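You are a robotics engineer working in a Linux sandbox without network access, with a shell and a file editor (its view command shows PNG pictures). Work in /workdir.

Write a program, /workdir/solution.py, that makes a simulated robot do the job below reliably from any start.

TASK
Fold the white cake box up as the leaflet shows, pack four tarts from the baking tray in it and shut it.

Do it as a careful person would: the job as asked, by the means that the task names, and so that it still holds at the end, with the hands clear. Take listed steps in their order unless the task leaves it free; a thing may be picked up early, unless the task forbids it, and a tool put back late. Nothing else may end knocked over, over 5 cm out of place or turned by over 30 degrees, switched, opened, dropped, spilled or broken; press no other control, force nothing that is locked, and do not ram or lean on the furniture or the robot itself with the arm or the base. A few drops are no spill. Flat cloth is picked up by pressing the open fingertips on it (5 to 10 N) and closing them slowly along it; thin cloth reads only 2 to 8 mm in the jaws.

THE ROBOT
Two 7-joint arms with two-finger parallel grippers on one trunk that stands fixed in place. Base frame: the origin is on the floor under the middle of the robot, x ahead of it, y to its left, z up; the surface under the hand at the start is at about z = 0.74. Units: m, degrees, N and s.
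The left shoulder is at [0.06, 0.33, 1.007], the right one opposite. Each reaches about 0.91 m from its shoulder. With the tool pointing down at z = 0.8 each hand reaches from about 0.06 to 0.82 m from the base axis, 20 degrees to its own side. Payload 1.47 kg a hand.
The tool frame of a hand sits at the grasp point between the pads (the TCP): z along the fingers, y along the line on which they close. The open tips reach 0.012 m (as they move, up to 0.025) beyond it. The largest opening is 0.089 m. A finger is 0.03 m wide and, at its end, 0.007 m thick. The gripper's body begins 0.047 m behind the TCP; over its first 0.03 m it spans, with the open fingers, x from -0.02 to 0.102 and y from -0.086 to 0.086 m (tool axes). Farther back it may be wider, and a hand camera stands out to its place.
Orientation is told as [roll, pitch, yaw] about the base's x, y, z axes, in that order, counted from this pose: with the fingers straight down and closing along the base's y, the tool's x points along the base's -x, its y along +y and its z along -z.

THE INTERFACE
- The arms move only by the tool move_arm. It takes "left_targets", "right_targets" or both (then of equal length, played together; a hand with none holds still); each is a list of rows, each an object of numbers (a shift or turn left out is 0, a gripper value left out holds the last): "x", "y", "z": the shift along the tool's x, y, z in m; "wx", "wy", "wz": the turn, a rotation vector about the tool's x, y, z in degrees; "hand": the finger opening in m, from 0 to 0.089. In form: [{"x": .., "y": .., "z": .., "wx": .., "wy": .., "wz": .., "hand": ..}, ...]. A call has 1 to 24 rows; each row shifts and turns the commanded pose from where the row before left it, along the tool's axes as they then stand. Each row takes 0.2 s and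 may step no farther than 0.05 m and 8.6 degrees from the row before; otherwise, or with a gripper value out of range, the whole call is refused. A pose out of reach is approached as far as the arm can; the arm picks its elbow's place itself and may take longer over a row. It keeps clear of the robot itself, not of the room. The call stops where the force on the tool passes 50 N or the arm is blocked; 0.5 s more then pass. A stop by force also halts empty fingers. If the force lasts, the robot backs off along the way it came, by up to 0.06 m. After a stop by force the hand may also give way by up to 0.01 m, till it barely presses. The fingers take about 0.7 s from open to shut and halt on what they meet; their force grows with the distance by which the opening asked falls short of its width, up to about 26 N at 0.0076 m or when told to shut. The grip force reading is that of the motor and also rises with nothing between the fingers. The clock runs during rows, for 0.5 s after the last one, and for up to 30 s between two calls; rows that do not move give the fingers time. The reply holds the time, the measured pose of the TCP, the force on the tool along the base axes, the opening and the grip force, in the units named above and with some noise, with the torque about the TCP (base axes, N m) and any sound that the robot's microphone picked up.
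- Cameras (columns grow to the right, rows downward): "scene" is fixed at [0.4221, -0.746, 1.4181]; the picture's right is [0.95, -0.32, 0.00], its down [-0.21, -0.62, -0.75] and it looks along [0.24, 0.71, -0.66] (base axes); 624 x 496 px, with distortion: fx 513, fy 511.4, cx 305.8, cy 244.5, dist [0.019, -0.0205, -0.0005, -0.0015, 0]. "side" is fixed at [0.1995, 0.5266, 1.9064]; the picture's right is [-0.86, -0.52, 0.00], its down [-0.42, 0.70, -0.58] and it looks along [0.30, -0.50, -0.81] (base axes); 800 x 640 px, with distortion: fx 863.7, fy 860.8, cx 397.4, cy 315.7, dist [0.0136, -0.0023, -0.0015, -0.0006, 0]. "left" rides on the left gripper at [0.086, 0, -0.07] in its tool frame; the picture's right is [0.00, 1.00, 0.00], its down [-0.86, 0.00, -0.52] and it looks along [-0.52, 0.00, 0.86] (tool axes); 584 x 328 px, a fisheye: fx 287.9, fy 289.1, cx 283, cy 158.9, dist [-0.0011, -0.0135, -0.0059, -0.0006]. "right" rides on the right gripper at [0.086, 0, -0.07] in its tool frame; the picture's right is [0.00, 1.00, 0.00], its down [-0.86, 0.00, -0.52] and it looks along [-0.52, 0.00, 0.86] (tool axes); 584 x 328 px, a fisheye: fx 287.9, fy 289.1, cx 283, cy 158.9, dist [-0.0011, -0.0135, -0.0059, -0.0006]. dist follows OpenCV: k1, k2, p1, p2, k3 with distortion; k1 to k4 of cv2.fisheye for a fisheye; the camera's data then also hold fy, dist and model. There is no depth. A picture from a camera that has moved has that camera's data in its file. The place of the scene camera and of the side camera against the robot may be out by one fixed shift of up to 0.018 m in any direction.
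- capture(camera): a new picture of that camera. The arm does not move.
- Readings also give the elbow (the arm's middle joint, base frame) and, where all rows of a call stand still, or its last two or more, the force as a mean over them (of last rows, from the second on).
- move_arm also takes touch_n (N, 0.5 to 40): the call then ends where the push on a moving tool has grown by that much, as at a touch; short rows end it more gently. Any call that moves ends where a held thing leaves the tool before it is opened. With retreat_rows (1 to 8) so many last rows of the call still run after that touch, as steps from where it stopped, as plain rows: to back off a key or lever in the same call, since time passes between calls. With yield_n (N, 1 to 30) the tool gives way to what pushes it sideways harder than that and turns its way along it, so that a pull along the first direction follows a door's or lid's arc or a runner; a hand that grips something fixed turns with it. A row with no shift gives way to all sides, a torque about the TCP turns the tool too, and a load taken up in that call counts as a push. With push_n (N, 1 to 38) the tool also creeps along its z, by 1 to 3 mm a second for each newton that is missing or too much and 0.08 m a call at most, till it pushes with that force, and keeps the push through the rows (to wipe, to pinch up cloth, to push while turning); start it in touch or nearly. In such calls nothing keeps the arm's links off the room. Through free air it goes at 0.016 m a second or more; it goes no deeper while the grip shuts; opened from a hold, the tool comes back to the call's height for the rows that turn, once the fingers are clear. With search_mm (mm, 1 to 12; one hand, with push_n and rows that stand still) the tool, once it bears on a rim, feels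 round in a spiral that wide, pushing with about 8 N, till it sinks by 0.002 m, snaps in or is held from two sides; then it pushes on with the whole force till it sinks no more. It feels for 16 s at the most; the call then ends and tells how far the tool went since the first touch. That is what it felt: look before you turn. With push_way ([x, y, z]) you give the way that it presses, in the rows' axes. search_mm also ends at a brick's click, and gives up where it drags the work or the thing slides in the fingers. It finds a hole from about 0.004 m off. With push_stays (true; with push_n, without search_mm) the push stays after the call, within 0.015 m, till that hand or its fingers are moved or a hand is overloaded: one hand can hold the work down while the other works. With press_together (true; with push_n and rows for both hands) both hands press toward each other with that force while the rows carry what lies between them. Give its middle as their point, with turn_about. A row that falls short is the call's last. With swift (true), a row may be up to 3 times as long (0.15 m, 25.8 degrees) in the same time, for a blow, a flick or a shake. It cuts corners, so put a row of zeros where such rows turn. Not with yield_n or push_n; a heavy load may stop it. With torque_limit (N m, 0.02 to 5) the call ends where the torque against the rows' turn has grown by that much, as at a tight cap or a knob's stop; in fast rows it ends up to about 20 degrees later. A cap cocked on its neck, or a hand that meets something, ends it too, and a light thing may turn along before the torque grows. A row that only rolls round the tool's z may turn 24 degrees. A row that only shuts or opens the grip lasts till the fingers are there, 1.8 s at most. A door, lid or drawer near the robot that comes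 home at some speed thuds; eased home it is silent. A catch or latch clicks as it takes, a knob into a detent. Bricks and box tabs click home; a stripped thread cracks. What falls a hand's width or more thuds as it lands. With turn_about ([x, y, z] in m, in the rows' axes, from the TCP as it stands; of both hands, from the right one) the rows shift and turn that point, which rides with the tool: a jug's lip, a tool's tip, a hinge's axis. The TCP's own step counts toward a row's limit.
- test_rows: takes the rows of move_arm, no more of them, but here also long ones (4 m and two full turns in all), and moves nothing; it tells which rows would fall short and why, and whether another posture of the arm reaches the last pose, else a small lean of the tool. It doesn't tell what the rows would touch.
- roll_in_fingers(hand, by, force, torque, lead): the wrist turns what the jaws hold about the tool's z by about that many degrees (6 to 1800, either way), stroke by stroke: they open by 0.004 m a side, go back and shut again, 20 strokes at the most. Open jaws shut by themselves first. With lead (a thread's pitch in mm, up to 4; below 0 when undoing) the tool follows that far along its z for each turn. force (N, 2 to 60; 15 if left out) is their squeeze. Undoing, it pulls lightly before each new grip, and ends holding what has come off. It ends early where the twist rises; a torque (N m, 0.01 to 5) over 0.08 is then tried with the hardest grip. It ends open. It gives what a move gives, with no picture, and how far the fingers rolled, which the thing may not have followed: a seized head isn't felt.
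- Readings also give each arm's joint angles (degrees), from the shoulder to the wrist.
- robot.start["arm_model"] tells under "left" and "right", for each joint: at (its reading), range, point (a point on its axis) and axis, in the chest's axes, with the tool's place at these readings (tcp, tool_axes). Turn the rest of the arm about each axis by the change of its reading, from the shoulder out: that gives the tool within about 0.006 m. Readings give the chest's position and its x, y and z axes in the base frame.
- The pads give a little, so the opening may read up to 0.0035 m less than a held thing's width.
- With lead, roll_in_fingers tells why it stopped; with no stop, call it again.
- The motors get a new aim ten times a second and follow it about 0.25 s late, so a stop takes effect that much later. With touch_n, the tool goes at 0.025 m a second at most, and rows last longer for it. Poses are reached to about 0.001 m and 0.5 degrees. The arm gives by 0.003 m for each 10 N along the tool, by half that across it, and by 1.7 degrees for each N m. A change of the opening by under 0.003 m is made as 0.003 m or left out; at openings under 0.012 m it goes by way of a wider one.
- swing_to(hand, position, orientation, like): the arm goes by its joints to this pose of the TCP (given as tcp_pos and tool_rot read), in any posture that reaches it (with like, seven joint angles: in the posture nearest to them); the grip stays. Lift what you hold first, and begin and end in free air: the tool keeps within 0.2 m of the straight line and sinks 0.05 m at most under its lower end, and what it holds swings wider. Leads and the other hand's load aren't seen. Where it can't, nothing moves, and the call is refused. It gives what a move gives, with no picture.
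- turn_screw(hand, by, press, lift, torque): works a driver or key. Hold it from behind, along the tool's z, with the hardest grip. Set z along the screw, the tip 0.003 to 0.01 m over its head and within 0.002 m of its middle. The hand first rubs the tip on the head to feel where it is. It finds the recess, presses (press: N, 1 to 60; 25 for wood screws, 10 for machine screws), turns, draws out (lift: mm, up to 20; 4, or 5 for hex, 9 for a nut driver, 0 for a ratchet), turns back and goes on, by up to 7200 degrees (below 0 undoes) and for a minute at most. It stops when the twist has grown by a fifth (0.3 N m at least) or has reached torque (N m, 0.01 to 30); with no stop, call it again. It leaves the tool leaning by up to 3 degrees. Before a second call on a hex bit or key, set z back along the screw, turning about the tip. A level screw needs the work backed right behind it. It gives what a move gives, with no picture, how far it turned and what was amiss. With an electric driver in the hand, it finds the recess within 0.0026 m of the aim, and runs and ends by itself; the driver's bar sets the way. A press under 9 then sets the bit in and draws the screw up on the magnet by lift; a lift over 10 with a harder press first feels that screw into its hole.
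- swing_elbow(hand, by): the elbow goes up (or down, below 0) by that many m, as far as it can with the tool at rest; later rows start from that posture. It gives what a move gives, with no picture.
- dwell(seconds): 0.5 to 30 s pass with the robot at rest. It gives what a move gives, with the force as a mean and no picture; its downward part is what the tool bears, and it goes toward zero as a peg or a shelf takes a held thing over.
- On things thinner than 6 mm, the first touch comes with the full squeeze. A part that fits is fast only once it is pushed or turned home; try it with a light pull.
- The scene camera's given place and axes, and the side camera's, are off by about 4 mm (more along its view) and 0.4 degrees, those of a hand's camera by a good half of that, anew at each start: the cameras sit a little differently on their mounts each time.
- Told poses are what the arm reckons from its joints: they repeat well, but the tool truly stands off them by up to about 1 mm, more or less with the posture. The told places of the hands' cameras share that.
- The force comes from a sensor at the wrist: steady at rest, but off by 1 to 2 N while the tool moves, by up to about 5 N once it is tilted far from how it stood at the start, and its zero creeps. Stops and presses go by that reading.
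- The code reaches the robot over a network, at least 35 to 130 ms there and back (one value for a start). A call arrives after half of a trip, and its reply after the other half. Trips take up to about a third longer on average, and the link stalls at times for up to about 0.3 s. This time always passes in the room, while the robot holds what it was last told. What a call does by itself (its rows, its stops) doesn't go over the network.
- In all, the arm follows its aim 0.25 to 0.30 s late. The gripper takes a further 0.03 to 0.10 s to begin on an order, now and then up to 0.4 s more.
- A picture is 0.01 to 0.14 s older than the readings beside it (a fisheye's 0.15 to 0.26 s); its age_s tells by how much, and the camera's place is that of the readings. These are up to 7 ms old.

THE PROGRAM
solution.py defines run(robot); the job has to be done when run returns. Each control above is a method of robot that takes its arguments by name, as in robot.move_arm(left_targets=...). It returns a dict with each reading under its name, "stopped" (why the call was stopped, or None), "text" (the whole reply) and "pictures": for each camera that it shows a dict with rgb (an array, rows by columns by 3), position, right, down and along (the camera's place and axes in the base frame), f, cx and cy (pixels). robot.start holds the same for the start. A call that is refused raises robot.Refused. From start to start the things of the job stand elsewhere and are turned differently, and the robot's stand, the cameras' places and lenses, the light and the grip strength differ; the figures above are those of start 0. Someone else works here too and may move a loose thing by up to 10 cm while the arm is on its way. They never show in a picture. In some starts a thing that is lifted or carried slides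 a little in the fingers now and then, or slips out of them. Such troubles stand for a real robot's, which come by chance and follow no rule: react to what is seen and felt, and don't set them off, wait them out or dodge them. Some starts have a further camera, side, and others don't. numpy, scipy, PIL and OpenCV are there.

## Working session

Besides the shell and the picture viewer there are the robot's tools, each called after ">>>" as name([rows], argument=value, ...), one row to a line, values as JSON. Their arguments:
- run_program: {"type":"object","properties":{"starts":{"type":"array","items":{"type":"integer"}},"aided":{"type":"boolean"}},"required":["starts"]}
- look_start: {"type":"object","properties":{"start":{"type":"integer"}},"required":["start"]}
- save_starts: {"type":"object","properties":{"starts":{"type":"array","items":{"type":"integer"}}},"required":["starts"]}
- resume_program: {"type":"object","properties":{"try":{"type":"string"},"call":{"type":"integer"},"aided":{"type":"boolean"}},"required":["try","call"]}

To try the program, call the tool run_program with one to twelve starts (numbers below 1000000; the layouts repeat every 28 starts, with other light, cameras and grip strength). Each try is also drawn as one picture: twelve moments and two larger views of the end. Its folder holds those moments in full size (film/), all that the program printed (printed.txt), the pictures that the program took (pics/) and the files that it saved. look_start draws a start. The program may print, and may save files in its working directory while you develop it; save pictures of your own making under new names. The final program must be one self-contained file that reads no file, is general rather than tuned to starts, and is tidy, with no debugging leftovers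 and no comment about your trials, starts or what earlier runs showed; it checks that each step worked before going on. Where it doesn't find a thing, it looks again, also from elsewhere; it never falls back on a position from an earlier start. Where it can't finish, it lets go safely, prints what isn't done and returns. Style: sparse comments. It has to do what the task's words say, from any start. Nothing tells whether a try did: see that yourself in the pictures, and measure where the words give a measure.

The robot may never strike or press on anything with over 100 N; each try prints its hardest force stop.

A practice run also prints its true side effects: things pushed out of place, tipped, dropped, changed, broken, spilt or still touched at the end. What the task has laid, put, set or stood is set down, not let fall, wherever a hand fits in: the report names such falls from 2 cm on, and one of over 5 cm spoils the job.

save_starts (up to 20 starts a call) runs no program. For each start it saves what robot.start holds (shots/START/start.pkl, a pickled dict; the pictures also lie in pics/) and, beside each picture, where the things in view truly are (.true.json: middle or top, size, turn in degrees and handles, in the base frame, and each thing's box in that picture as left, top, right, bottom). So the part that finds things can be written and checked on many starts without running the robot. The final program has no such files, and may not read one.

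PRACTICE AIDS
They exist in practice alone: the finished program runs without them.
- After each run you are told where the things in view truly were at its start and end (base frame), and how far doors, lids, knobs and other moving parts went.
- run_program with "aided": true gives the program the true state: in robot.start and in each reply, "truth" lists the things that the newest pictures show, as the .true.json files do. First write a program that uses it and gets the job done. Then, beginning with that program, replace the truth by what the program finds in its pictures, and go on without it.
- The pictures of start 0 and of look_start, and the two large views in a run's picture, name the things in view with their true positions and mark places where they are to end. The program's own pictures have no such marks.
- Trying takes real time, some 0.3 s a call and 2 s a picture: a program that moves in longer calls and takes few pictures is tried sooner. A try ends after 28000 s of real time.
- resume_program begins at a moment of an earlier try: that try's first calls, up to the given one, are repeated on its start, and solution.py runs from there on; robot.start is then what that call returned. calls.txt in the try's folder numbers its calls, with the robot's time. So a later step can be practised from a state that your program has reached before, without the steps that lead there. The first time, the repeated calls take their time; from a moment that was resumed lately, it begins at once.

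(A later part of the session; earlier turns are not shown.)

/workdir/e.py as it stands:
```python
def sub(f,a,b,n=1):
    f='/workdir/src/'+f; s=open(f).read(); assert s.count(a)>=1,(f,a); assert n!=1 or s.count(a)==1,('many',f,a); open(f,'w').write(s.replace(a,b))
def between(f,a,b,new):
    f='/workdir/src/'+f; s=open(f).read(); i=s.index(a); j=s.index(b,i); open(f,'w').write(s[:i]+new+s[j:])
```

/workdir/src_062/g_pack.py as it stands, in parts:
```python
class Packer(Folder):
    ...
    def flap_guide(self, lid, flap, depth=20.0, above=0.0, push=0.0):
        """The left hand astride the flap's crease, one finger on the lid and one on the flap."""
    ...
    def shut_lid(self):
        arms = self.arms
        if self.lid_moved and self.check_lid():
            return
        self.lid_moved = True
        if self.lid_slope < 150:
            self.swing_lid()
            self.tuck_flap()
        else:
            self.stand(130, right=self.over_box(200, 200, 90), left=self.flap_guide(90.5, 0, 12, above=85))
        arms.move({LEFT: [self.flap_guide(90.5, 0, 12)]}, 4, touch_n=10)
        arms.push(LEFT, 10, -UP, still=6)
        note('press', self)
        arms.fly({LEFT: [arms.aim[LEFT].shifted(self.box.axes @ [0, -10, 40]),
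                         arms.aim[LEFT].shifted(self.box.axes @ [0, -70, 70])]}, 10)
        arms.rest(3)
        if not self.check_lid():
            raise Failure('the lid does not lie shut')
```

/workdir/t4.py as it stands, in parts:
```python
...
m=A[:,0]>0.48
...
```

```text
start 4019: the program ran to its end; ended at 669 s after 419 calls; force stops 0; side effects: none; picture: runs/062_start4019/film.png
truly, at the start (base frame, m): white cake box middle [0.653, -0.244, 0.738], turned -170.0 degrees; tart middle [0.699, 0.235, 0.754], turned -138.0 degrees; white cake box inside top [0.653, -0.246, 0.74], turned -170.0 degrees; tart middle [0.76, 0.168, 0.754], turned -98.0 degrees; tart middle [0.633, 0.174, 0.754], turned -58.0 degrees; tart middle [0.693, 0.107, 0.754], turned -18.0 degrees; white cake box right front ear middle [0.531, -0.154, 0.738], turned to -0.0 degrees (shut 90.0, open 0.0); white cake box right side middle [0.551, -0.263, 0.738], turned to 0.0 degrees (shut 90.0, open 0.0); white cake box front wall middle [0.633, -0.137, 0.738], turned to -0.0 degrees (shut 90.0, open 0.0); white cake box wall top middle [0.628, -0.113, 0.738], turned to -0.0 degrees (shut 90.0, open 0.0); white cake box inner wall middle [0.624, -0.089, 0.738], turned to 0.0 degrees (shut 90.0, open 0.0); white cake box right back ear middle [0.571, -0.368, 0.738], turned to 0.0 degrees (shut 90.0, open 0.0); white cake box back wall middle [0.672, -0.35, 0.738], turned to -0.0 degrees (shut 90.0, open 0.0); white cake box left front ear middle [0.734, -0.117, 0.738], turned to -0.0 degrees (shut 90.0, open 0.0); baking tray middle [0.696, 0.171, 0.741], turned -138.0 degrees; white cake box left side middle [0.754, -0.225, 0.738], turned to 0.0 degrees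 (shut 90.0, open 0.0)
truly, at the end (base frame, m): white cake box middle [0.458, -0.1, 0.738], turned -180.0 degrees; tart middle [0.424, -0.133, 0.753], turned -58.0 degrees; white cake box inside top [0.458, -0.102, 0.74], turned -180.0 degrees; tart middle [0.491, -0.133, 0.753], turned -17.0 degrees; tart middle [0.426, -0.067, 0.753], turned -136.0 degrees; tart middle [0.491, -0.068, 0.753], turned -36.0 degrees; white cake box wall top middle [0.458, -0.016, 0.781], turned to 88.2 degrees (shut 90.0, open 0.0); white cake box lid middle [0.458, -0.107, 0.781], turned to 93.2 degrees (shut 90.0, open 0.0); white cake box lid flap middle [0.458, -0.025, 0.763], turned to 86.2 degrees (shut 90.0, open 0.0); white cake box back wall middle [0.459, -0.188, 0.76], turned to 87.1 degrees (shut 90.0, open 0.0); white cake box front wall middle [0.458, -0.013, 0.76], turned to 89.3 degrees (shut 90.0, open 0.0); white cake box inner wall middle [0.458, -0.02, 0.76], turned to 90.9 degrees (shut 90.0, open 0.0); white cake box right back ear middle [0.401, -0.184, 0.76], turned to 89.3 degrees (shut 90.0, open 0.0); white cake box right front ear middle [0.403, -0.017, 0.76], turned to 89.5 degrees (shut 90.0, open 0.0); white cake box left back ear middle [0.516, -0.183, 0.76], turned to 89.3 degrees (shut 90.0, open 0.0); white cake box left front ear middle [0.513, -0.016, 0.76], turned to 89.5 degrees (shut 90.0, open 0.0)
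truly, parts that move: white cake box right front ear turns from 90 (shut) to 0 (open) degrees: -0 at the start, -4 to 147.6 on the way, 89.5 at the end; white cake box right side turns from 90 (shut) to 0 (open) degrees: 0 at the start, 0 to 136.6 on the way, 89 at the end; white cake box front wall turns from 90 (shut) to 0 (open) degrees: -0 at the start, -0 to 90.6 on the way, 89.3 at the end; white cake box wall top turns from 90 (shut) to 0 (open) degrees: -0 at the start, -0 to 98.7 on the way, 88.2 at the end; white cake box inner wall turns from 90 (shut) to 0 (open) degrees: 0 at the start, 0 to 108.1 on the way, 90.9 at the end; white cake box right back ear turns from 90 (shut) to 0 (open) degrees: 0 at the start, -4 to 171.8 on the way, 89.3 at the end; white cake box back wall turns from 90 (shut) to 0 (open) degrees: -0 at the start, -2.1 to 90.6 on the way, 87.1 at the end; white cake box left front ear turns from 90 (shut) to 0 (open) degrees: -0 at the start, -0.9 to 143.3 on the way, 89.5 at the end
The box is folded, holds four tarts and is shut.
```

```bash
cd /workdir; cmp solution.py runs/062_start4013/solution.py && echo same; cat runs/062*/printed.txt | sort | uniq -c; ls runs/062_start4018/pics/*.png | tail -14 | xargs -n1 basename | tr '\n' ' '; echo; ls runs/062_start4013/pics/*.png | tail -14 | xargs -n1 basename | tr '\n' ' '
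```

```text
same
     12 The box is folded, holds four tarts and is shut.
413_right.png 419_left.png 420_right.png 421_left.png 423_left.png 424_right.png 434_left.png 435_right.png 459_left.png 460_right.png 462_left.png 463_right.png 464_left.png 465_right.png 
412_right.png 419_left.png 420_right.png 421_left.png 423_left.png 424_right.png 433_left.png 434_right.png 459_left.png 460_right.png 462_left.png 463_right.png 464_left.png 465_right.png 
```

View /workdir/runs/062_start4013/film.png

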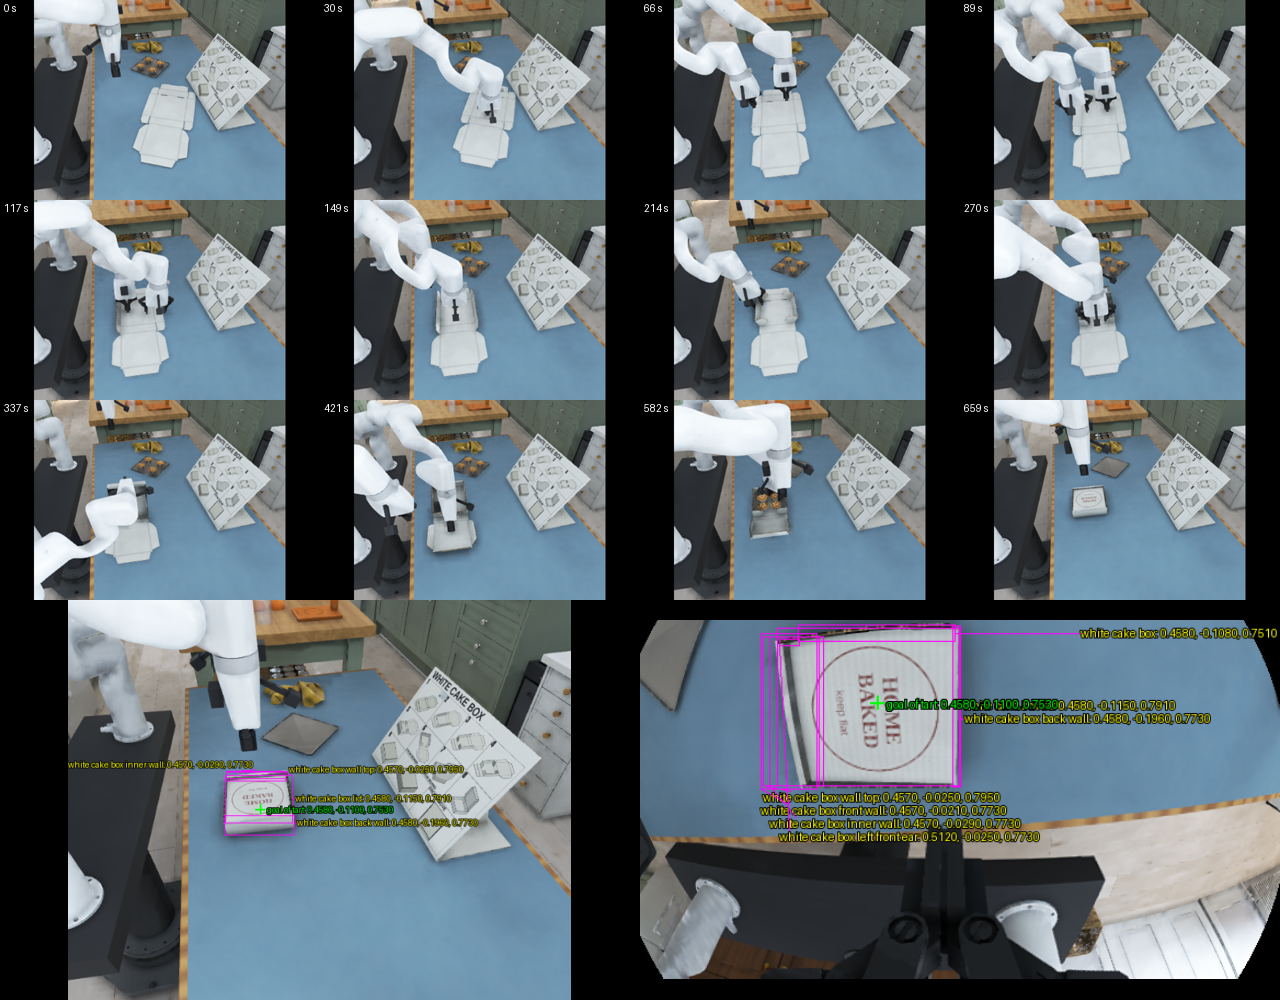

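```bash
cd /workdir && for d in runs/057* runs/060_start30*; do sed -n '/shut the lid/,$p' $d/log.txt | grep " press" | cut -c1-90; done; python3 - <<'E'
import glob,cv2,numpy as np
ims=[]
for d in sorted(glob.glob('runs/062*')):
    fs=sorted(glob.glob(d+'/pics/*.png')); f=fs[-11]
    im=cv2.imread(f)[:, 110:470]; cv2.putText(im,d[-4:]+' '+f.split('/')[-1],(5,15),0,0.5,(0,0,255)); ims.append(cv2.resize(im,None,fx=0.8,fy=0.8))
cv2.imwrite('v/m.png',np.vstack([np.hstack(ims[i:i+4]) for i in (0,4,8)]))
E
```

```text
401 press L(-0,-67,45)F(2,-2,10)w43.3 R(0,135,60)F(0,1,-0) box(-0,-4,1) bw=87 l=93 lf=86 
424 press L(-1,-66,45)F(1,-3,11)w42.8 R(-1,136,60)F(0,-0,0) box(-2,-4,0) bw=87 l=93 lf=86 
426 press L(-1,-67,44)F(4,-2,10)w41.3 R(0,136,61)F(0,-0,-0) box(-1,-3,0) bw=87 l=94 lf=86 
411 press L(-0,-67,46)F(2,-0,10)w42.0 R(-0,135,60)F(1,0,0) box(-1,-4,0) bw=87 l=93 lf=86 
419 press L(-2,-67,45)F(1,-2,10)w42.8 R(1,135,60)F(-1,-1,-0) box(1,-3,0) bw=87 l=93 lf=86 
412 press L(-1,-67,45)F(3,-3,10)w42.3 R(0,135,61)F(-0,-1,-0) box(-0,-4,0) bw=87 l=93 lf=86
402 press L(-1,-66,45)F(3,-1,10)w42.4 R(1,135,60)F(0,0,0) box(-0,-6,0) bw=87 l=93 lf=86 
423 press L(-0,-68,46)F(4,-3,10)w42.0 R(-0,136,61)F(-1,-0,0) box(-0,-5,-0) bw=87 l=93 lf=8
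410 press L(-0,-67,45)F(3,-3,10)w42.9 R(1,136,60)F(-0,-0,0) box(1,-4,-0) bw=87 l=93 lf=86 
400 press L(-0,-66,46)F(3,-2,10)w42.4 R(0,136,60)F(-1,0,-0) box(-1,-4,0) bw=87 l=93 lf=86 
411 press L(0,-67,45)F(4,-2,9)w41.8 R(0,136,60)F(1,-0,-0) box(1,-5,0) bw=87 l=93 lf=87 
414 press L(1,-67,45)F(4,-2,9)w42.8 R(-0,135,60)F(-0,0,0) box(-0,-4,0) bw=87 l=93 lf=86 
405 press L(-1,-66,46)F(2,-2,9)w42.1 R(-0,136,61)F(-1,-0,0) box(-0,-4,0) bw=87 l=93 lf=87 
422 press L(-0,-67,45)F(3,-2,11)w42.8 R(0,136,61)F(0,0,-0) box(1,-5,0) bw=87 l=93 lf=86 
404 press L(-0,-67,45)F(2,-2,10)w42.8 R(1,135,60)F(0,0,0) box(-1,-3,0) bw=87 l=93 lf=86 
406 press L(-0,-67,46)F(4,-2,9)w42.3 R(-0,136,60)F(0,1,-0) box(0,-5,0) bw=87 l=93 lf=86 
466 press L(-0,-67,45)F(4,-2,10)w41.6 R(-0,135,60)F(1,-0,-0) box(-1,-5,0) bw=87 l=93 lf=86
398 press L(-1,-67,45)F(1,-2,9)w42.0 R(-0,135,61)F(1,-1,-0) box(1,-3,1) bw=87 l=93 lf=86 
399 press L(-0,-66,45)F(2,-1,9)w42.3 R(1,135,60)F(0,0,0) box(0,-5,0) bw=87 l=93 lf=86 
412 press L(-0,-67,46)F(2,-2,9)w41.6 R(-0,134,60)F(0,0,0) box(-0,-5,-0) bw=87 l=93 lf=86 
402 press L(0,-67,45)F(4,-0,10)w42.9 R(0,136,60)F(-0,0,0) box(-0,-4,0) bw=87 l=93 lf=86 
400 press L(-1,-67,46)F(3,-3,10)w42.8 R(1,135,61)F(-0,-0,-0) box(0,-5,0) bw=87 l=93 lf=86 
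419 press L(-1,-67,45)F(2,-1,9)w41.6 R(0,136,61)F(0,0,0) box(-0,-4,-0) bw=87 l=93 lf=86 
```

View /workdir/v/m.png

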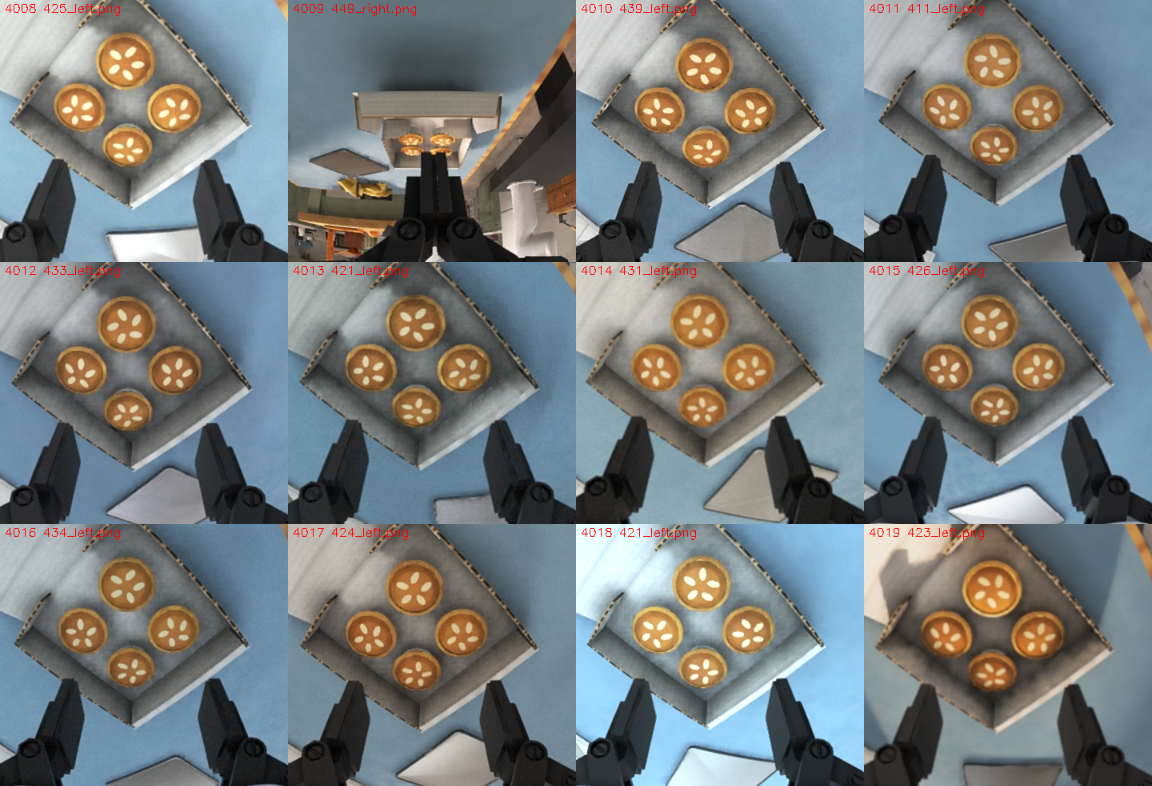

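```bash
cd /workdir && python3 - <<'E'
from e import *
sub('g_pack.py',"self.flap_guide(90.5, 0, 12, above=85)","self.flap_guide(90.5, 0, 7, above=85)")
sub('g_pack.py',"[self.flap_guide(90.5, 0, 12)]","[self.flap_guide(90.5, 0, 7)]")
E
cp solution.py final_062.py; ./mk final; diff final_062.py solution.py; python3 mock.py | tail -3; rm -rf src_063; cp -r src src_063
```

```text
1339,1340c1339,1340
<             self.stand(130, right=self.over_box(200, 200, 90), left=self.flap_guide(90.5, 0, 12, above=85))
<         arms.move({LEFT: [self.flap_guide(90.5, 0, 12)]}, 4, touch_n=10)
---
>             self.stand(130, right=self.over_box(200, 200, 90), left=self.flap_guide(90.5, 0, 7, above=85))
>         arms.move({LEFT: [self.flap_guide(90.5, 0, 7)]}, 4, touch_n=10)
shut the lidThe box is folded, holds four tarts and is shut.
  gap (17, 'tuck_flap') wrist [629, 539] near [430, 402] low 28 t 628 297
```

>>> run_program(starts=[4024,4025,4026,4027,4028,4029,4030,4031,4032,4033,4034,4035])

```text
start 4024: the program ran to its end; ended at 660 s after 421 calls; force stops 0; side effects: none; picture: runs/063_start4024/film.png
truly, at the start (base frame, m): white cake box middle [0.631, -0.171, 0.733], turned -163.0 degrees; tart middle [0.64, 0.098, 0.749], turned -17.0 degrees; white cake box inside top [0.632, -0.172, 0.735], turned -163.0 degrees; tart middle [0.726, 0.071, 0.749], turned 63.0 degrees; tart middle [0.753, 0.157, 0.749], turned 103.0 degrees; tart middle [0.667, 0.184, 0.749], turned 23.0 degrees; white cake box right side middle [0.533, -0.201, 0.733], turned to 0.0 degrees (shut 90.0, open 0.0); white cake box back wall middle [0.663, -0.274, 0.733], turned to -0.0 degrees (shut 90.0, open 0.0); white cake box right back ear middle [0.564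, -0.303, 0.733], turned to 0.0 degrees (shut 90.0, open 0.0); white cake box front wall middle [0.6, -0.067, 0.733], turned to -0.0 degrees (shut 90.0, open 0.0); white cake box right front ear middle [0.501, -0.095, 0.733], turned to -0.0 degrees (shut 90.0, open 0.0); white cake box left side middle [0.73, -0.14, 0.733], turned to 0.0 degrees (shut 90.0, open 0.0); white cake box wall top middle [0.592, -0.043, 0.733], turned to -0.0 degrees (shut 90.0, open 0.0); white cake box inner wall middle [0.585, -0.02, 0.733], turned to 0.0 degrees (shut 90.0, open 0.0); white cake box left back ear middle [0.761, -0.243, 0.733], turned to 0.0 degrees (shut 90.0, open 0.0); white cake box left front ear middle [0.698, -0.035, 0.733], turned to -0.0 degrees (shut 90.0, open 0.0)
truly, at the end (base frame, m): white cake box middle [0.455, -0.104, 0.733], turned 180.0 degrees; tart middle [0.421, -0.138, 0.748], turned -18.0 degrees; white cake box inside top [0.455, -0.105, 0.735], turned 180.0 degrees; tart middle [0.486, -0.139, 0.748], turned 22.0 degrees; tart middle [0.421, -0.074, 0.748], turned 122.0 degrees; tart middle [0.485, -0.073, 0.748], turned 163.0 degrees; white cake box wall top middle [0.455, -0.02, 0.777], turned to 88.5 degrees (shut 90.0, open 0.0); white cake box lid middle [0.455, -0.111, 0.776], turned to 92.9 degrees (shut 90.0, open 0.0); white cake box lid flap middle [0.455, -0.028, 0.759], turned to 86.5 degrees (shut 90.0, open 0.0); white cake box back wall middle [0.454, -0.191, 0.755], turned to 87.0 degrees (shut 90.0, open 0.0); white cake box front wall middle [0.455, -0.017, 0.755], turned to 89.3 degrees (shut 90.0, open 0.0); white cake box inner wall middle [0.455, -0.024, 0.755], turned to 90.6 degrees (shut 90.0, open 0.0); white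 cake box left back ear middle [0.512, -0.188, 0.755], turned to 89.3 degrees (shut 90.0, open 0.0); white cake box right back ear middle [0.397, -0.187, 0.755], turned to 89.3 degrees (shut 90.0, open 0.0); white cake box left front ear middle [0.51, -0.021, 0.755], turned to 89.5 degrees (shut 90.0, open 0.0); white cake box right front ear middle [0.401, -0.02, 0.755], turned to 89.5 degrees (shut 90.0, open 0.0)
truly, parts that move: white cake box right side turns from 90 (shut) to 0 (open) degrees: 0 at the start, 0 to 137.3 on the way, 89.1 at the end; white cake box back wall turns from 90 (shut) to 0 (open) degrees: -0 at the start, -2.1 to 90.6 on the way, 87 at the end; white cake box right back ear turns from 90 (shut) to 0 (open) degrees: 0 at the start, -5.4 to 172 on the way, 89.3 at the end; white cake box front wall turns from 90 (shut) to 0 (open) degrees: -0 at the start, -0 to 90.6 on the way, 89.3 at the end; white cake box right front ear turns from 90 (shut) to 0 (open) degrees: -0 at the start, -5.5 to 147.3 on the way, 89.5 at the end; white cake box left side turns from 90 (shut) to 0 (open) degrees: 0 at the start, 0 to 134.5 on the way, 89.1 at the end; white cake box wall top turns from 90 (shut) to 0 (open) degrees: -0 at the start, -0.1 to 98.3 on the way, 88.5 at the end; white cake box inner wall turns from 90 (shut) to 0 (open) degrees: 0 at the start, 0 to 108.9 on the way, 90.6 at the end
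The box is folded, holds four tarts and is shut.

start 4025: the program ran to its end; ended at 721 s after 461 calls; force stops 0; side effects: none; picture: runs/063_start4025/film.png
truly, at the start (base frame, m): white cake box middle [0.653, -0.21, 0.736], turned 52.0 degrees; tart middle [0.705, 0.224, 0.751], turned 169.0 degrees; white cake box inside top [0.651, -0.209, 0.737], turned 52.0 degrees; tart middle [0.687, 0.136, 0.751], turned -151.0 degrees; tart middle [0.599, 0.153, 0.751], turned -71.0 degrees; tart middle [0.616, 0.242, 0.751], turned -111.0 degrees; white cake box left lid wing middle [0.426, -0.152, 0.736], turned to 0.0 degrees (shut 90.0, open 0.0); white cake box left back ear middle [0.505, -0.225, 0.736], turned to 0.0 degrees (shut 90.0, open 0.0); white cake box lid middle [0.486, -0.08, 0.736], turned to 0.0 degrees (shut 90.0, open 0.0); white cake box back wall middle [0.568, -0.143, 0.736], turned to -0.0 degrees (shut 90.0, open 0.0); white cake box lid flap middle [0.409, -0.019, 0.736], turned to 0.0 degrees (shut 90.0, open 0.0); white cake box left side middle [0.589, -0.291, 0.736], turned to 0.0 degrees (shut 90.0, open 0.0); baking tray middle [0.652, 0.189, 0.738], turned 169.0 degrees; white cake box right lid wing middle [0.542, -0.004, 0.736], turned to 0.0 degrees (shut 90.0, open 0.0); white cake box right back ear middle [0.632, -0.063, 0.736], turned to 0.0 degrees (shut 90.0, open 0.0); white cake box right side middle [0.716, -0.129, 0.736], turned to 0.0 degrees (shut 90.0, open 0.0)
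truly, at the end (base frame, m): white cake box middle [0.459, -0.105, 0.736], turned -180.0 degrees; tart middle [0.426, -0.14, 0.75], turned -71.0 degrees; white cake box inside top [0.459, -0.106, 0.737], turned -180.0 degrees; tart middle [0.491, -0.14, 0.75], turned -152.0 degrees; tart middle [0.424, -0.076, 0.75], turned -110.0 degrees; tart middle [0.492, -0.074, 0.75], turned 172.0 degrees; white cake box wall top middle [0.458, -0.021, 0.779], turned to 87.9 degrees (shut 90.0, open 0.0); white cake box lid middle [0.459, -0.112, 0.779], turned to 92.7 degrees (shut 90.0, open 0.0); white cake box lid flap middle [0.459, -0.029, 0.762], turned to 86.3 degrees (shut 90.0, open 0.0); white cake box back wall middle [0.459, -0.192, 0.757], turned to 87.0 degrees (shut 90.0, open 0.0); white cake box front wall middle [0.458, -0.018, 0.757], turned to 89.3 degrees (shut 90.0, open 0.0); white cake box inner wall middle [0.458, -0.025, 0.758], turned to 91.5 degrees (shut 90.0, open 0.0); white cake box left back ear middle [0.516, -0.188, 0.758], turned to 89.3 degrees (shut 90.0, open 0.0); white cake box left front ear middle [0.513, -0.021, 0.758], turned to 89.5 degrees (shut 90.0, open 0.0); white cake box right front ear middle [0.404, -0.021, 0.758], turned to 89.5 degrees (shut 90.0, open 0.0); white cake box right back ear middle [0.401, -0.188, 0.758], turned to 89.3 degrees (shut 90.0, open 0.0)
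truly, parts that move: white cake box left lid wing turns from 90 (shut) to 0 (open) degrees: 0 at the start, 0 to 172 on the way, 91.5 at the end; white cake box left back ear turns from 90 (shut) to 0 (open) degrees: 0 at the start, -1.4 to 167.2 on the way, 89.3 at the end; white cake box lid turns from 90 (shut) to 0 (open) degrees: 0 at the start, -0.9 to 92.8 on the way, 92.7 at the end; white cake box back wall turns from 90 (shut) to 0 (open) degrees: -0 at the start, -2.1 to 90.6 on the way, 87 at the end; white cake box lid flap turns from 90 (shut) to 0 (open) degrees: 0 at the start, 0 to 108.9 on the way, 86.3 at the end; white cake box left side turns from 90 (shut) to 0 (open) degrees: 0 at the start, 0 to 135 on the way, 89 at the end; white cake box right lid wing turns from 90 (shut) to 0 (open) degrees: 0 at the start, -0.2 to 172 on the way, 90.6 at the end; white cake box right back ear turns from 90 (shut) to 0 (open) degrees: 0 at the start, -4.1 to 172 on the way, 89.3 at the end
The box is folded, holds four tarts and is shut.

start 4026: the program ran to its end; ended at 654 s after 420 calls; force stops 0; side effects: none; picture: runs/063_start4026/film.png
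truly, at the start (base frame, m): white cake box middle [0.609, -0.195, 0.751], turned -176.0 degrees; tart middle [0.564, 0.132, 0.766], turned -54.0 degrees; white cake box inside top [0.609, -0.197, 0.753], turned -176.0 degrees; tart middle [0.69, 0.111, 0.766], turned 66.0 degrees; tart middle [0.637, 0.185, 0.766], turned -14.0 degrees; tart middle [0.616, 0.059, 0.766], turned 26.0 degrees; white cake box left side middle [0.711, -0.187, 0.751], turned to 0.0 degrees (shut 90.0, open 0.0); white cake box back wall middle [0.617, -0.303, 0.751], turned to -0.0 degrees (shut 90.0, open 0.0); white cake box left back ear middle [0.719, -0.295, 0.751], turned to 0.0 degrees (shut 90.0, open 0.0); white cake box right side middle [0.506, -0.203, 0.751], turned to 0.0 degrees (shut 90.0, open 0.0); white cake box front wall middle [0.6, -0.087, 0.751], turned to -0.0 degrees (shut 90.0, open 0.0); white cake box right back ear middle [0.514, -0.311, 0.751], turned to 0.0 degrees (shut 90.0, open 0.0); white cake box wall top middle [0.598, -0.063, 0.751], turned to -0.0 degrees (shut 90.0, open 0.0); white cake box left front ear middle [0.703, -0.077, 0.751], turned to -0.0 degrees (shut 90.0, open 0.0); leaflet middle [0.887, -0.224, 0.882], turned -94.0 degrees; white cake box right front ear middle [0.497, -0.093, 0.751], turned to -0.0 degrees (shut 90.0, open 0.0)
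truly, at the end (base frame, m): white cake box middle [0.457, -0.102, 0.751], turned -180.0 degrees; tart middle [0.422, -0.138, 0.765], turned -58.0 degrees; white cake box inside top [0.457, -0.104, 0.753], turned -180.0 degrees; tart middle [0.489, -0.138, 0.765], turned 23.0 degrees; tart middle [0.424, -0.071, 0.765], turned -13.0 degrees; tart middle [0.49, -0.07, 0.765], turned 68.0 degrees; white cake box wall top middle [0.457, -0.019, 0.794], turned to 91.6 degrees (shut 90.0, open 0.0); white cake box lid middle [0.457, -0.11, 0.794], turned to 93.0 degrees (shut 90.0, open 0.0); white cake box lid flap middle [0.457, -0.027, 0.777], turned to 86.4 degrees (shut 90.0, open 0.0); white cake box back wall middle [0.457, -0.19, 0.773], turned to 87.0 degrees (shut 90.0, open 0.0); white cake box front wall middle [0.457, -0.016, 0.773], turned to 89.3 degrees (shut 90.0, open 0.0); white cake box inner wall middle [0.457, -0.023, 0.773], turned to 87.4 degrees (shut 90.0, open 0.0); white cake box left front ear middle [0.511, -0.019, 0.773], turned to 89.5 degrees (shut 90.0, open 0.0); white cake box right front ear middle [0.402, -0.019, 0.773], turned to 89.5 degrees (shut 90.0, open 0.0); white cake box left back ear middle [0.514, -0.186, 0.773], turned to 89.3 degrees (shut 90.0, open 0.0); white cake box right back ear middle [0.399, -0.186, 0.773], turned to 89.3 degrees (shut 90.0, open 0.0)
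truly, parts that move: white cake box left side turns from 90 (shut) to 0 (open) degrees: 0 at the start, 0 to 134.2 on the way, 89.7 at the end; white cake box back wall turns from 90 (shut) to 0 (open) degrees: -0 at the start, -2 to 90.6 on the way, 87 at the end; white cake box left back ear turns from 90 (shut) to 0 (open) degrees: 0 at the start, -0.1 to 170.3 on the way, 89.3 at the end; white cake box right side turns from 90 (shut) to 0 (open) degrees: 0 at the start, 0 to 138.1 on the way, 89.7 at the end; white cake box front wall turns from 90 (shut) to 0 (open) degrees: -0 at the start, -0 to 90.6 on the way, 89.3 at the end; white cake box right back ear turns from 90 (shut) to 0 (open) degrees: 0 at the start, -7.5 to 170.3 on the way, 89.3 at the end; white cake box wall top turns from 90 (shut) to 0 (open) degrees: -0 at the start, -0.1 to 98.2 on the way, 91.6 at the end; white cake box left front ear turns from 90 (shut) to 0 (open) degrees: -0 at the start, -0.1 to 145.7 on the way, 89.5 at the end
The box is folded, holds four tarts and is shut.

start 4027: the program ran to its end; ended at 698 s after 418 calls; force stops 0; side effects: none; picture: runs/063_start4027/film.png
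truly, at the start (base frame, m): white cake box middle [0.624, -0.262, 0.733], turned 170.0 degrees; tart middle [0.582, 0.162, 0.749], turned -99.0 degrees; white cake box inside top [0.623, -0.263, 0.735], turned 170.0 degrees; tart middle [0.584, 0.072, 0.749], turned -59.0 degrees; tart middle [0.674, 0.074, 0.749], turned -139.0 degrees; tart middle [0.672, 0.164, 0.749], turned -179.0 degrees; baking tray middle [0.628, 0.118, 0.736], turned -179.0 degrees; white cake box right front ear middle [0.542, -0.135, 0.733], turned to -0.0 degrees (shut 90.0, open 0.0); white cake box right side middle [0.522, -0.243, 0.733], turned to 0.0 degrees (shut 90.0, open 0.0); yellow napkin middle [0.618, 0.376, 0.747], its own corners [[0.502, 0.42, 0.736], [0.538, 0.333, 0.732], [0.675, 0.28, 0.735], [0.649, 0.434, 0.736]], 33% lying open; white cake box right back ear middle [0.503, -0.349, 0.733], turned to 0.0 degrees (shut 90.0, open 0.0); white cake box front wall middle [0.643, -0.155, 0.733], turned to -0.0 degrees (shut 90.0, open 0.0); white cake box wall top middle [0.647, -0.13, 0.733], turned to -0.0 degrees (shut 90.0, open 0.0); white cake box inner wall middle [0.651, -0.106, 0.733], turned to 0.0 degrees (shut 90.0, open 0.0); white cake box back wall middle [0.604, -0.368, 0.733], turned to -0.0 degrees (shut 90.0, open 0.0)
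truly, at the end (base frame, m): white cake box middle [0.456, -0.104, 0.733], turned 180.0 degrees; tart middle [0.423, -0.139, 0.748], turned -58.0 degrees; white cake box inside top [0.456, -0.105, 0.735], turned 180.0 degrees; tart middle [0.489, -0.14, 0.748], turned -99.0 degrees; tart middle [0.422, -0.072, 0.748], turned -138.0 degrees; tart middle [0.489, -0.071, 0.748], turned -179.0 degrees; white cake box wall top middle [0.456, -0.02, 0.777], turned to 83.7 degrees (shut 90.0, open 0.0); white cake box lid middle [0.456, -0.111, 0.776], turned to 92.9 degrees (shut 90.0, open 0.0); white cake box lid flap middle [0.456, -0.029, 0.759], turned to 86.6 degrees (shut 90.0, open 0.0); white cake box back wall middle [0.456, -0.191, 0.755], turned to 87.1 degrees (shut 90.0, open 0.0); white cake box inner wall middle [0.456, -0.024, 0.756], turned to 95.3 degrees (shut 90.0, open 0.0); white cake box front wall middle [0.456, -0.017, 0.755], turned to 89.3 degrees (shut 90.0, open 0.0); white cake box right back ear middle [0.399, -0.187, 0.755], turned to 89.4 degrees (shut 90.0, open 0.0); white cake box left back ear middle [0.514, -0.187, 0.755], turned to 89.4 degrees (shut 90.0, open 0.0); white cake box left front ear middle [0.511, -0.02, 0.755], turned to 89.5 degrees (shut 90.0, open 0.0); white cake box right front ear middle [0.402, -0.02, 0.755], turned to 89.5 degrees (shut 90.0, open 0.0)
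truly, parts that move: white cake box right front ear turns from 90 (shut) to 0 (open) degrees: -0 at the start, -6.2 to 145.9 on the way, 89.5 at the end; white cake box right side turns from 90 (shut) to 0 (open) degrees: 0 at the start, 0 to 137.5 on the way, 88.9 at the end; white cake box right back ear turns from 90 (shut) to 0 (open) degrees: 0 at the start, -6.1 to 170.9 on the way, 89.4 at the end; white cake box front wall turns from 90 (shut) to 0 (open) degrees: -0 at the start, -0 to 90.6 on the way, 89.3 at the end; white cake box wall top turns from 90 (shut) to 0 (open) degrees: -0 at the start, -0.1 to 87.4 on the way, 83.7 at the end; white cake box inner wall turns from 90 (shut) to 0 (open) degrees: 0 at the start, 0 to 109.1 on the way, 95.3 at the end; white cake box back wall turns from 90 (shut) to 0 (open) degrees: -0 at the start, -2 to 90.6 on the way, 87.1 at the end; white cake box right lid wing turns from 90 (shut) to 0 (open) degrees: 0 at the start, 0 to 172 on the way, 92.3 at the end
The box is folded, holds four tarts and is shut.

start 4028: the program ran to its end; ended at 692 s after 432 calls; force stops 0; side effects: none; picture: runs/063_start4028/film.png
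truly, at the start (base frame, m): white cake box middle [0.68, -0.206, 0.748], turned 163.0 degrees; tart middle [0.652, 0.077, 0.763], turned 134.0 degrees; white cake box inside top [0.679, -0.208, 0.749], turned 163.0 degrees; tart middle [0.741, 0.084, 0.763], turned 94.0 degrees; tart middle [0.645, 0.167, 0.763], turned -146.0 degrees; tart middle [0.734, 0.174, 0.763], turned 174.0 degrees; white cake box right side middle [0.581, -0.175, 0.748], turned to 0.0 degrees (shut 90.0, open 0.0); white cake box right back ear middle [0.549, -0.278, 0.748], turned to 0.0 degrees (shut 90.0, open 0.0); white cake box right front ear middle [0.614, -0.07, 0.748], turned to -0.0 degrees (shut 90.0, open 0.0); white cake box right lid wing middle [0.526, -0.383, 0.748], turned to 0.0 degrees (shut 90.0, open 0.0); white cake box back wall middle [0.647, -0.31, 0.748], turned to -0.0 degrees (shut 90.0, open 0.0); white cake box front wall middle [0.712, -0.103, 0.748], turned to -0.0 degrees (shut 90.0, open 0.0); white cake box wall top middle [0.72, -0.079, 0.748], turned to -0.0 degrees (shut 90.0, open 0.0); white cake box inner wall middle [0.727, -0.056, 0.748], turned to 0.0 degrees (shut 90.0, open 0.0); white cake box lid middle [0.616, -0.408, 0.748], turned to 0.0 degrees (shut 90.0, open 0.0); baking tray middle [0.693, 0.125, 0.75], turned 94.0 degrees
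truly, at the end (base frame, m): white cake box middle [0.456, -0.101, 0.748], turned 180.0 degrees; tart middle [0.421, -0.137, 0.762], turned 134.0 degrees; white cake box inside top [0.456, -0.102, 0.749], turned 180.0 degrees; tart middle [0.487, -0.137, 0.762], turned -146.0 degrees; tart middle [0.423, -0.069, 0.762], turned 94.0 degrees; tart middle [0.488, -0.07, 0.762], turned 173.0 degrees; white cake box wall top middle [0.457, -0.017, 0.791], turned to 87.3 degrees (shut 90.0, open 0.0); white cake box lid middle [0.456, -0.108, 0.791], turned to 93.0 degrees (shut 90.0, open 0.0); white cake box lid flap middle [0.457, -0.025, 0.774], turned to 86.4 degrees (shut 90.0, open 0.0); white cake box back wall middle [0.456, -0.188, 0.77], turned to 87.1 degrees (shut 90.0, open 0.0); white cake box front wall middle [0.457, -0.014, 0.77], turned to 89.3 degrees (shut 90.0, open 0.0); white cake box inner wall middle [0.457, -0.021, 0.77], turned to 91.7 degrees (shut 90.0, open 0.0); white cake box right back ear middle [0.399, -0.184, 0.77], turned to 89.3 degrees (shut 90.0, open 0.0); white cake box left back ear middle [0.513, -0.184, 0.77], turned to 89.3 degrees (shut 90.0, open 0.0); white cake box right front ear middle [0.402, -0.017, 0.77], turned to 89.5 degrees (shut 90.0, open 0.0); white cake box left front ear middle [0.511, -0.017, 0.77], turned to 89.5 degrees (shut 90.0, open 0.0)
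truly, parts that move: white cake box right side turns from 90 (shut) to 0 (open) degrees: 0 at the start, 0 to 137.1 on the way, 89.1 at the end; white cake box right back ear turns from 90 (shut) to 0 (open) degrees: 0 at the start, -5.3 to 172 on the way, 89.3 at the end; white cake box right front ear turns from 90 (shut) to 0 (open) degrees: -0 at the start, -5.3 to 145.9 on the way, 89.5 at the end; white cake box right lid wing turns from 90 (shut) to 0 (open) degrees: 0 at the start, 0 to 172 on the way, 91.7 at the end; white cake box back wall turns from 90 (shut) to 0 (open) degrees: -0 at the start, -1.8 to 90.6 on the way, 87.1 at the end; white cake box front wall turns from 90 (shut) to 0 (open) degrees: -0 at the start, -0 to 90.6 on the way, 89.3 at the end; white cake box wall top turns from 90 (shut) to 0 (open) degrees: -0 at the start, -0.1 to 89.5 on the way, 87.3 at the end; white cake box inner wall turns from 90 (shut) to 0 (open) degrees: 0 at the start, 0 to 109.1 on the way, 91.7 at the end
The box is folded, holds four tarts and is shut.

start 4029: the program ran to its end; ended at 701 s after 422 calls; force stops 0; side effects: none; picture: runs/063_start4029/film.png
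truly, at the start (base frame, m): white cake box middle [0.64, -0.181, 0.75], turned -172.0 degrees; tart middle [0.528, 0.128, 0.765], turned -102.0 degrees; white cake box inside top [0.64, -0.183, 0.751], turned -172.0 degrees; tart middle [0.595, 0.068, 0.765], turned 178.0 degrees; tart middle [0.655, 0.135, 0.765], turned 138.0 degrees; tart middle [0.588, 0.195, 0.765], turned -142.0 degrees; white cake box right side middle [0.537, -0.195, 0.75], turned to 0.0 degrees (shut 90.0, open 0.0); white cake box right back ear middle [0.552, -0.302, 0.75], turned to 0.0 degrees (shut 90.0, open 0.0); baking tray middle [0.591, 0.132, 0.752], turned 138.0 degrees; white cake box right front ear middle [0.523, -0.086, 0.75], turned to -0.0 degrees (shut 90.0, open 0.0); white cake box back wall middle [0.654, -0.289, 0.75], turned to -0.0 degrees (shut 90.0, open 0.0); white cake box right lid wing middle [0.576, -0.406, 0.75], turned to 0.0 degrees (shut 90.0, open 0.0); white cake box front wall middle [0.625, -0.074, 0.75], turned to -0.0 degrees (shut 90.0, open 0.0); white cake box inner wall middle [0.618, -0.025, 0.75], turned to 0.0 degrees (shut 90.0, open 0.0); white cake box wall top middle [0.622, -0.05, 0.75], turned to -0.0 degrees (shut 90.0, open 0.0); white cake box lid middle [0.668, -0.391, 0.75], turned to 0.0 degrees (shut 90.0, open 0.0)
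truly, at the end (base frame, m): white cake box middle [0.457, -0.104, 0.75], turned -180.0 degrees; tart middle [0.425, -0.14, 0.764], turned -102.0 degrees; white cake box inside top [0.457, -0.106, 0.751], turned -180.0 degrees; tart middle [0.491, -0.139, 0.764], turned 178.0 degrees; tart middle [0.424, -0.073, 0.764], turned -141.0 degrees; tart middle [0.49, -0.073, 0.764], turned 139.0 degrees; white cake box wall top middle [0.457, -0.02, 0.793], turned to 91.8 degrees (shut 90.0, open 0.0); white cake box lid middle [0.457, -0.111, 0.793], turned to 93.0 degrees (shut 90.0, open 0.0); white cake box lid flap middle [0.457, -0.029, 0.775], turned to 86.4 degrees (shut 90.0, open 0.0); white cake box back wall middle [0.458, -0.192, 0.771], turned to 87.0 degrees (shut 90.0, open 0.0); white cake box front wall middle [0.457, -0.017, 0.771], turned to 89.3 degrees (shut 90.0, open 0.0); white cake box inner wall middle [0.457, -0.024, 0.771], turned to 87.3 degrees (shut 90.0, open 0.0); white cake box right back ear middle [0.401, -0.188, 0.771], turned to 89.3 degrees (shut 90.0, open 0.0); white cake box left back ear middle [0.515, -0.187, 0.771], turned to 89.3 degrees (shut 90.0, open 0.0); white cake box right front ear middle [0.402, -0.021, 0.771], turned to 89.5 degrees (shut 90.0, open 0.0); white cake box left front ear middle [0.511, -0.02, 0.771], turned to 89.5 degrees (shut 90.0, open 0.0)
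truly, parts that move: white cake box right side turns from 90 (shut) to 0 (open) degrees: 0 at the start, 0 to 137.7 on the way, 89.7 at the end; white cake box right back ear turns from 90 (shut) to 0 (open) degrees: 0 at the start, -6.2 to 172 on the way, 89.3 at the end; white cake box right front ear turns from 90 (shut) to 0 (open) degrees: -0 at the start, -6.2 to 145.4 on the way, 89.5 at the end; white cake box back wall turns from 90 (shut) to 0 (open) degrees: -0 at the start, -2 to 90.6 on the way, 87 at the end; white cake box right lid wing turns from 90 (shut) to 0 (open) degrees: 0 at the start, 0 to 172 on the way, 91.9 at the end; white cake box front wall turns from 90 (shut) to 0 (open) degrees: -0 at the start, -0 to 90.6 on the way, 89.3 at the end; white cake box inner wall turns from 90 (shut) to 0 (open) degrees: 0 at the start, 0 to 108.4 on the way, 87.3 at the end; white cake box wall top turns from 90 (shut) to 0 (open) degrees: -0 at the start, -0 to 99.1 on the way, 91.8 at the end
The box is folded, holds four tarts and is shut.

start 4030: the program ran to its end; ended at 462 s after 263 calls; force stops 0; side effects: none; picture: runs/063_start4030/film.png
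truly, at the start (base frame, m): white cake box middle [0.613, -0.1, 0.734], turned -173.0 degrees; tart middle [0.596, 0.184, 0.749], turned -4.0 degrees; white cake box inside top [0.614, -0.102, 0.735], turned -173.0 degrees; tart middle [0.586, 0.273, 0.749], turned -84.0 degrees; tart middle [0.685, 0.194, 0.749], turned 36.0 degrees; tart middle [0.675, 0.283, 0.749], turned -44.0 degrees; white cake box right side middle [0.511, -0.112, 0.734], turned to 0.0 degrees (shut 90.0, open 0.0); yellow napkin middle [0.587, 0.513, 0.748], its own corners [[0.472, 0.559, 0.737], [0.508, 0.471, 0.733], [0.644, 0.417, 0.735], [0.619, 0.571, 0.737]], 33% lying open; white cake box right front ear middle [0.498, -0.002, 0.734], turned to -0.0 degrees (shut 90.0, open 0.0); baking tray middle [0.635, 0.234, 0.736], turned -84.0 degrees; white cake box right back ear middle [0.523, -0.218, 0.734], turned to 0.0 degrees (shut 90.0, open 0.0); white cake box front wall middle [0.601, 0.008, 0.734], turned to -0.0 degrees (shut 90.0, open 0.0); white cake box wall top middle [0.598, 0.032, 0.734], turned to -0.0 degrees (shut 90.0, open 0.0); white cake box inner wall middle [0.595, 0.057, 0.734], turned to 0.0 degrees (shut 90.0, open 0.0); white cake box back wall middle [0.626, -0.207, 0.734], turned to -0.0 degrees (shut 90.0, open 0.0); white cake box right lid wing middle [0.545, -0.323, 0.734], turned to 0.0 degrees (shut 90.0, open 0.0)
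truly, at the end (base frame, m): white cake box middle [0.483, -0.185, 0.734], turned 174.0 degrees; tart middle [0.596, 0.184, 0.749], turned -4.0 degrees; white cake box inside top [0.483, -0.187, 0.735], turned 174.0 degrees; tart middle [0.586, 0.273, 0.749], turned -84.0 degrees; tart middle [0.685, 0.194, 0.749], turned 36.0 degrees; tart middle [0.675, 0.283, 0.749], turned -44.0 degrees; white cake box left back ear middle [0.547, -0.276, 0.765], turned to 86.9 degrees (shut 90.0, open 0.0); white cake box inner wall middle [0.494, -0.072, 0.793], turned to 13.3 degrees (shut 90.0, open 0.0); white cake box right back ear middle [0.411, -0.262, 0.761], turned to 88.2 degrees (shut 90.0, open 0.0); white cake box right side middle [0.395, -0.176, 0.755], turned to 73.4 degrees (shut 90.0, open 0.0); white cake box left side middle [0.576, -0.194, 0.752], turned to 56.3 degrees (shut 90.0, open 0.0); white cake box left front ear middle [0.563, -0.101, 0.766], turned to 72.8 degrees (shut 90.0, open 0.0); white cake box wall top middle [0.494, -0.07, 0.769], turned to 36.5 degrees (shut 90.0, open 0.0); white cake box right front ear middle [0.429, -0.088, 0.762], turned to 73.3 degrees (shut 90.0, open 0.0); white cake box back wall middle [0.472, -0.293, 0.734], turned to -0.1 degrees (shut 90.0, open 0.0); white cake box front wall middle [0.493, -0.084, 0.75], turned to 47.8 degrees (shut 90.0, open 0.0)
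truly, parts that move: white cake box right side turns from 90 (shut) to 0 (open) degrees: 0 at the start, 0 to 137.1 on the way, 73.4 at the end; white cake box right front ear turns from 90 (shut) to 0 (open) degrees: -0 at the start, -5 to 145.8 on the way, 73.3 at the end; white cake box right back ear turns from 90 (shut) to 0 (open) degrees: 0 at the start, -5 to 170.7 on the way, 88.2 at the end; white cake box front wall turns from 90 (shut) to 0 (open) degrees: -0 at the start, -0 to 90.6 on the way, 47.8 at the end; white cake box wall top turns from 90 (shut) to 0 (open) degrees: -0 at the start, -0 to 98.2 on the way, 36.5 at the end; white cake box inner wall turns from 90 (shut) to 0 (open) degrees: 0 at the start, -6.3 to 97.6 on the way, 13.3 at the end; white cake box back wall turns from 90 (shut) to 0 (open) degrees: -0 at the start, -2.1 to 2.6 on the way, -0.1 at the end; white cake box right lid wing turns from 90 (shut) to 0 (open) degrees: 0 at the start, 0 to 0 on the way, 0 at the end
Trouble with "roll the front wall over and lock it": the fold did not take.
Trouble with "roll the front wall over and lock it": the box is not to be seen.
Trouble with "roll the front wall over and lock it": the box is not to be seen.
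Trouble with "roll the front wall over and lock it": the box is not to be seen.
Not done: roll the front wall over and lock it; fold up the back wall; fold the wings and the flap; crease the wings; pack four tarts; shut the lid.

start 4031: the program ran to its end; ended at 689 s after 433 calls; force stops 0; side effects: none; picture: runs/063_start4031/film.png
truly, at the start (base frame, m): white cake box middle [0.674, -0.151, 0.737], turned 143.0 degrees; tart middle [0.734, 0.278, 0.752], turned -171.0 degrees; white cake box inside top [0.673, -0.152, 0.738], turned 143.0 degrees; tart middle [0.648, 0.249, 0.752], turned -131.0 degrees; tart middle [0.763, 0.193, 0.752], turned 109.0 degrees; tart middle [0.678, 0.163, 0.752], turned 149.0 degrees; white cake box right back ear middle [0.527, -0.175, 0.737], turned to 0.0 degrees (shut 90.0, open 0.0); white cake box right lid wing middle [0.47, -0.265, 0.737], turned to 0.0 degrees (shut 90.0, open 0.0); white cake box right side middle [0.592, -0.089, 0.737], turned to 0.0 degrees (shut 90.0, open 0.0); white cake box back wall middle [0.609, -0.237, 0.737], turned to -0.0 degrees (shut 90.0, open 0.0); white cake box lid middle [0.546, -0.319, 0.737], turned to 0.0 degrees (shut 90.0, open 0.0); white cake box lid flap middle [0.487, -0.398, 0.737], turned to 0.0 degrees (shut 90.0, open 0.0); white cake box right front ear middle [0.658, -0.001, 0.737], turned to -0.0 degrees (shut 90.0, open 0.0); white cake box left lid wing middle [0.619, -0.378, 0.737], turned to 0.0 degrees (shut 90.0, open 0.0); white cake box left back ear middle [0.691, -0.299, 0.737], turned to 0.0 degrees (shut 90.0, open 0.0); white cake box front wall middle [0.739, -0.065, 0.737], turned to -0.0 degrees (shut 90.0,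 open 0.0)
truly, at the end (base frame, m): white cake box middle [0.459, -0.107, 0.737], turned 180.0 degrees; tart middle [0.427, -0.142, 0.751], turned 148.0 degrees; white cake box inside top [0.459, -0.108, 0.738], turned 180.0 degrees; tart middle [0.492, -0.141, 0.751], turned -132.0 degrees; tart middle [0.425, -0.075, 0.751], turned 170.0 degrees; tart middle [0.49, -0.073, 0.751], turned -170.0 degrees; white cake box wall top middle [0.459, -0.023, 0.78], turned to 88.1 degrees (shut 90.0, open 0.0); white cake box lid middle [0.459, -0.114, 0.78], turned to 93.0 degrees (shut 90.0, open 0.0); white cake box lid flap middle [0.459, -0.031, 0.762], turned to 86.4 degrees (shut 90.0, open 0.0); white cake box back wall middle [0.458, -0.194, 0.758], turned to 87.1 degrees (shut 90.0, open 0.0); white cake box front wall middle [0.459, -0.02, 0.758], turned to 89.3 degrees (shut 90.0, open 0.0); white cake box inner wall middle [0.459, -0.027, 0.759], turned to 91.0 degrees (shut 90.0, open 0.0); white cake box right back ear middle [0.401, -0.19, 0.758], turned to 89.3 degrees (shut 90.0, open 0.0); white cake box left back ear middle [0.516, -0.19, 0.758], turned to 89.3 degrees (shut 90.0, open 0.0); white cake box right front ear middle [0.404, -0.023, 0.759], turned to 89.5 degrees (shut 90.0, open 0.0); white cake box left front ear middle [0.513, -0.023, 0.759], turned to 89.5 degrees (shut 90.0, open 0.0)
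truly, parts that move: white cake box right back ear turns from 90 (shut) to 0 (open) degrees: 0 at the start, -4.1 to 170.2 on the way, 89.3 at the end; white cake box right lid wing turns from 90 (shut) to 0 (open) degrees: 0 at the start, 0 to 172 on the way, 91.1 at the end; white cake box right side turns from 90 (shut) to 0 (open) degrees: 0 at the start, 0 to 136.5 on the way, 89.1 at the end; white cake box back wall turns from 90 (shut) to 0 (open) degrees: -0 at the start, -2.1 to 90.6 on the way, 87.1 at the end; white cake box lid turns from 90 (shut) to 0 (open) degrees: 0 at the start, -0.9 to 93 on the way, 93 at the end; white cake box lid flap turns from 90 (shut) to 0 (open) degrees: 0 at the start, -11.9 to 109.4 on the way, 86.4 at the end; white cake box right front ear turns from 90 (shut) to 0 (open) degrees: -0 at the start, -4.1 to 145.9 on the way, 89.5 at the end; white cake box left lid wing turns from 90 (shut) to 0 (open) degrees: 0 at the start, -0.2 to 172 on the way, 91.3 at the end
The box is folded, holds four tarts and is shut.

start 4032: the program ran to its end; ended at 520 s after 302 calls; force stops 0; side effects: none; picture: runs/063_start4032/film.png
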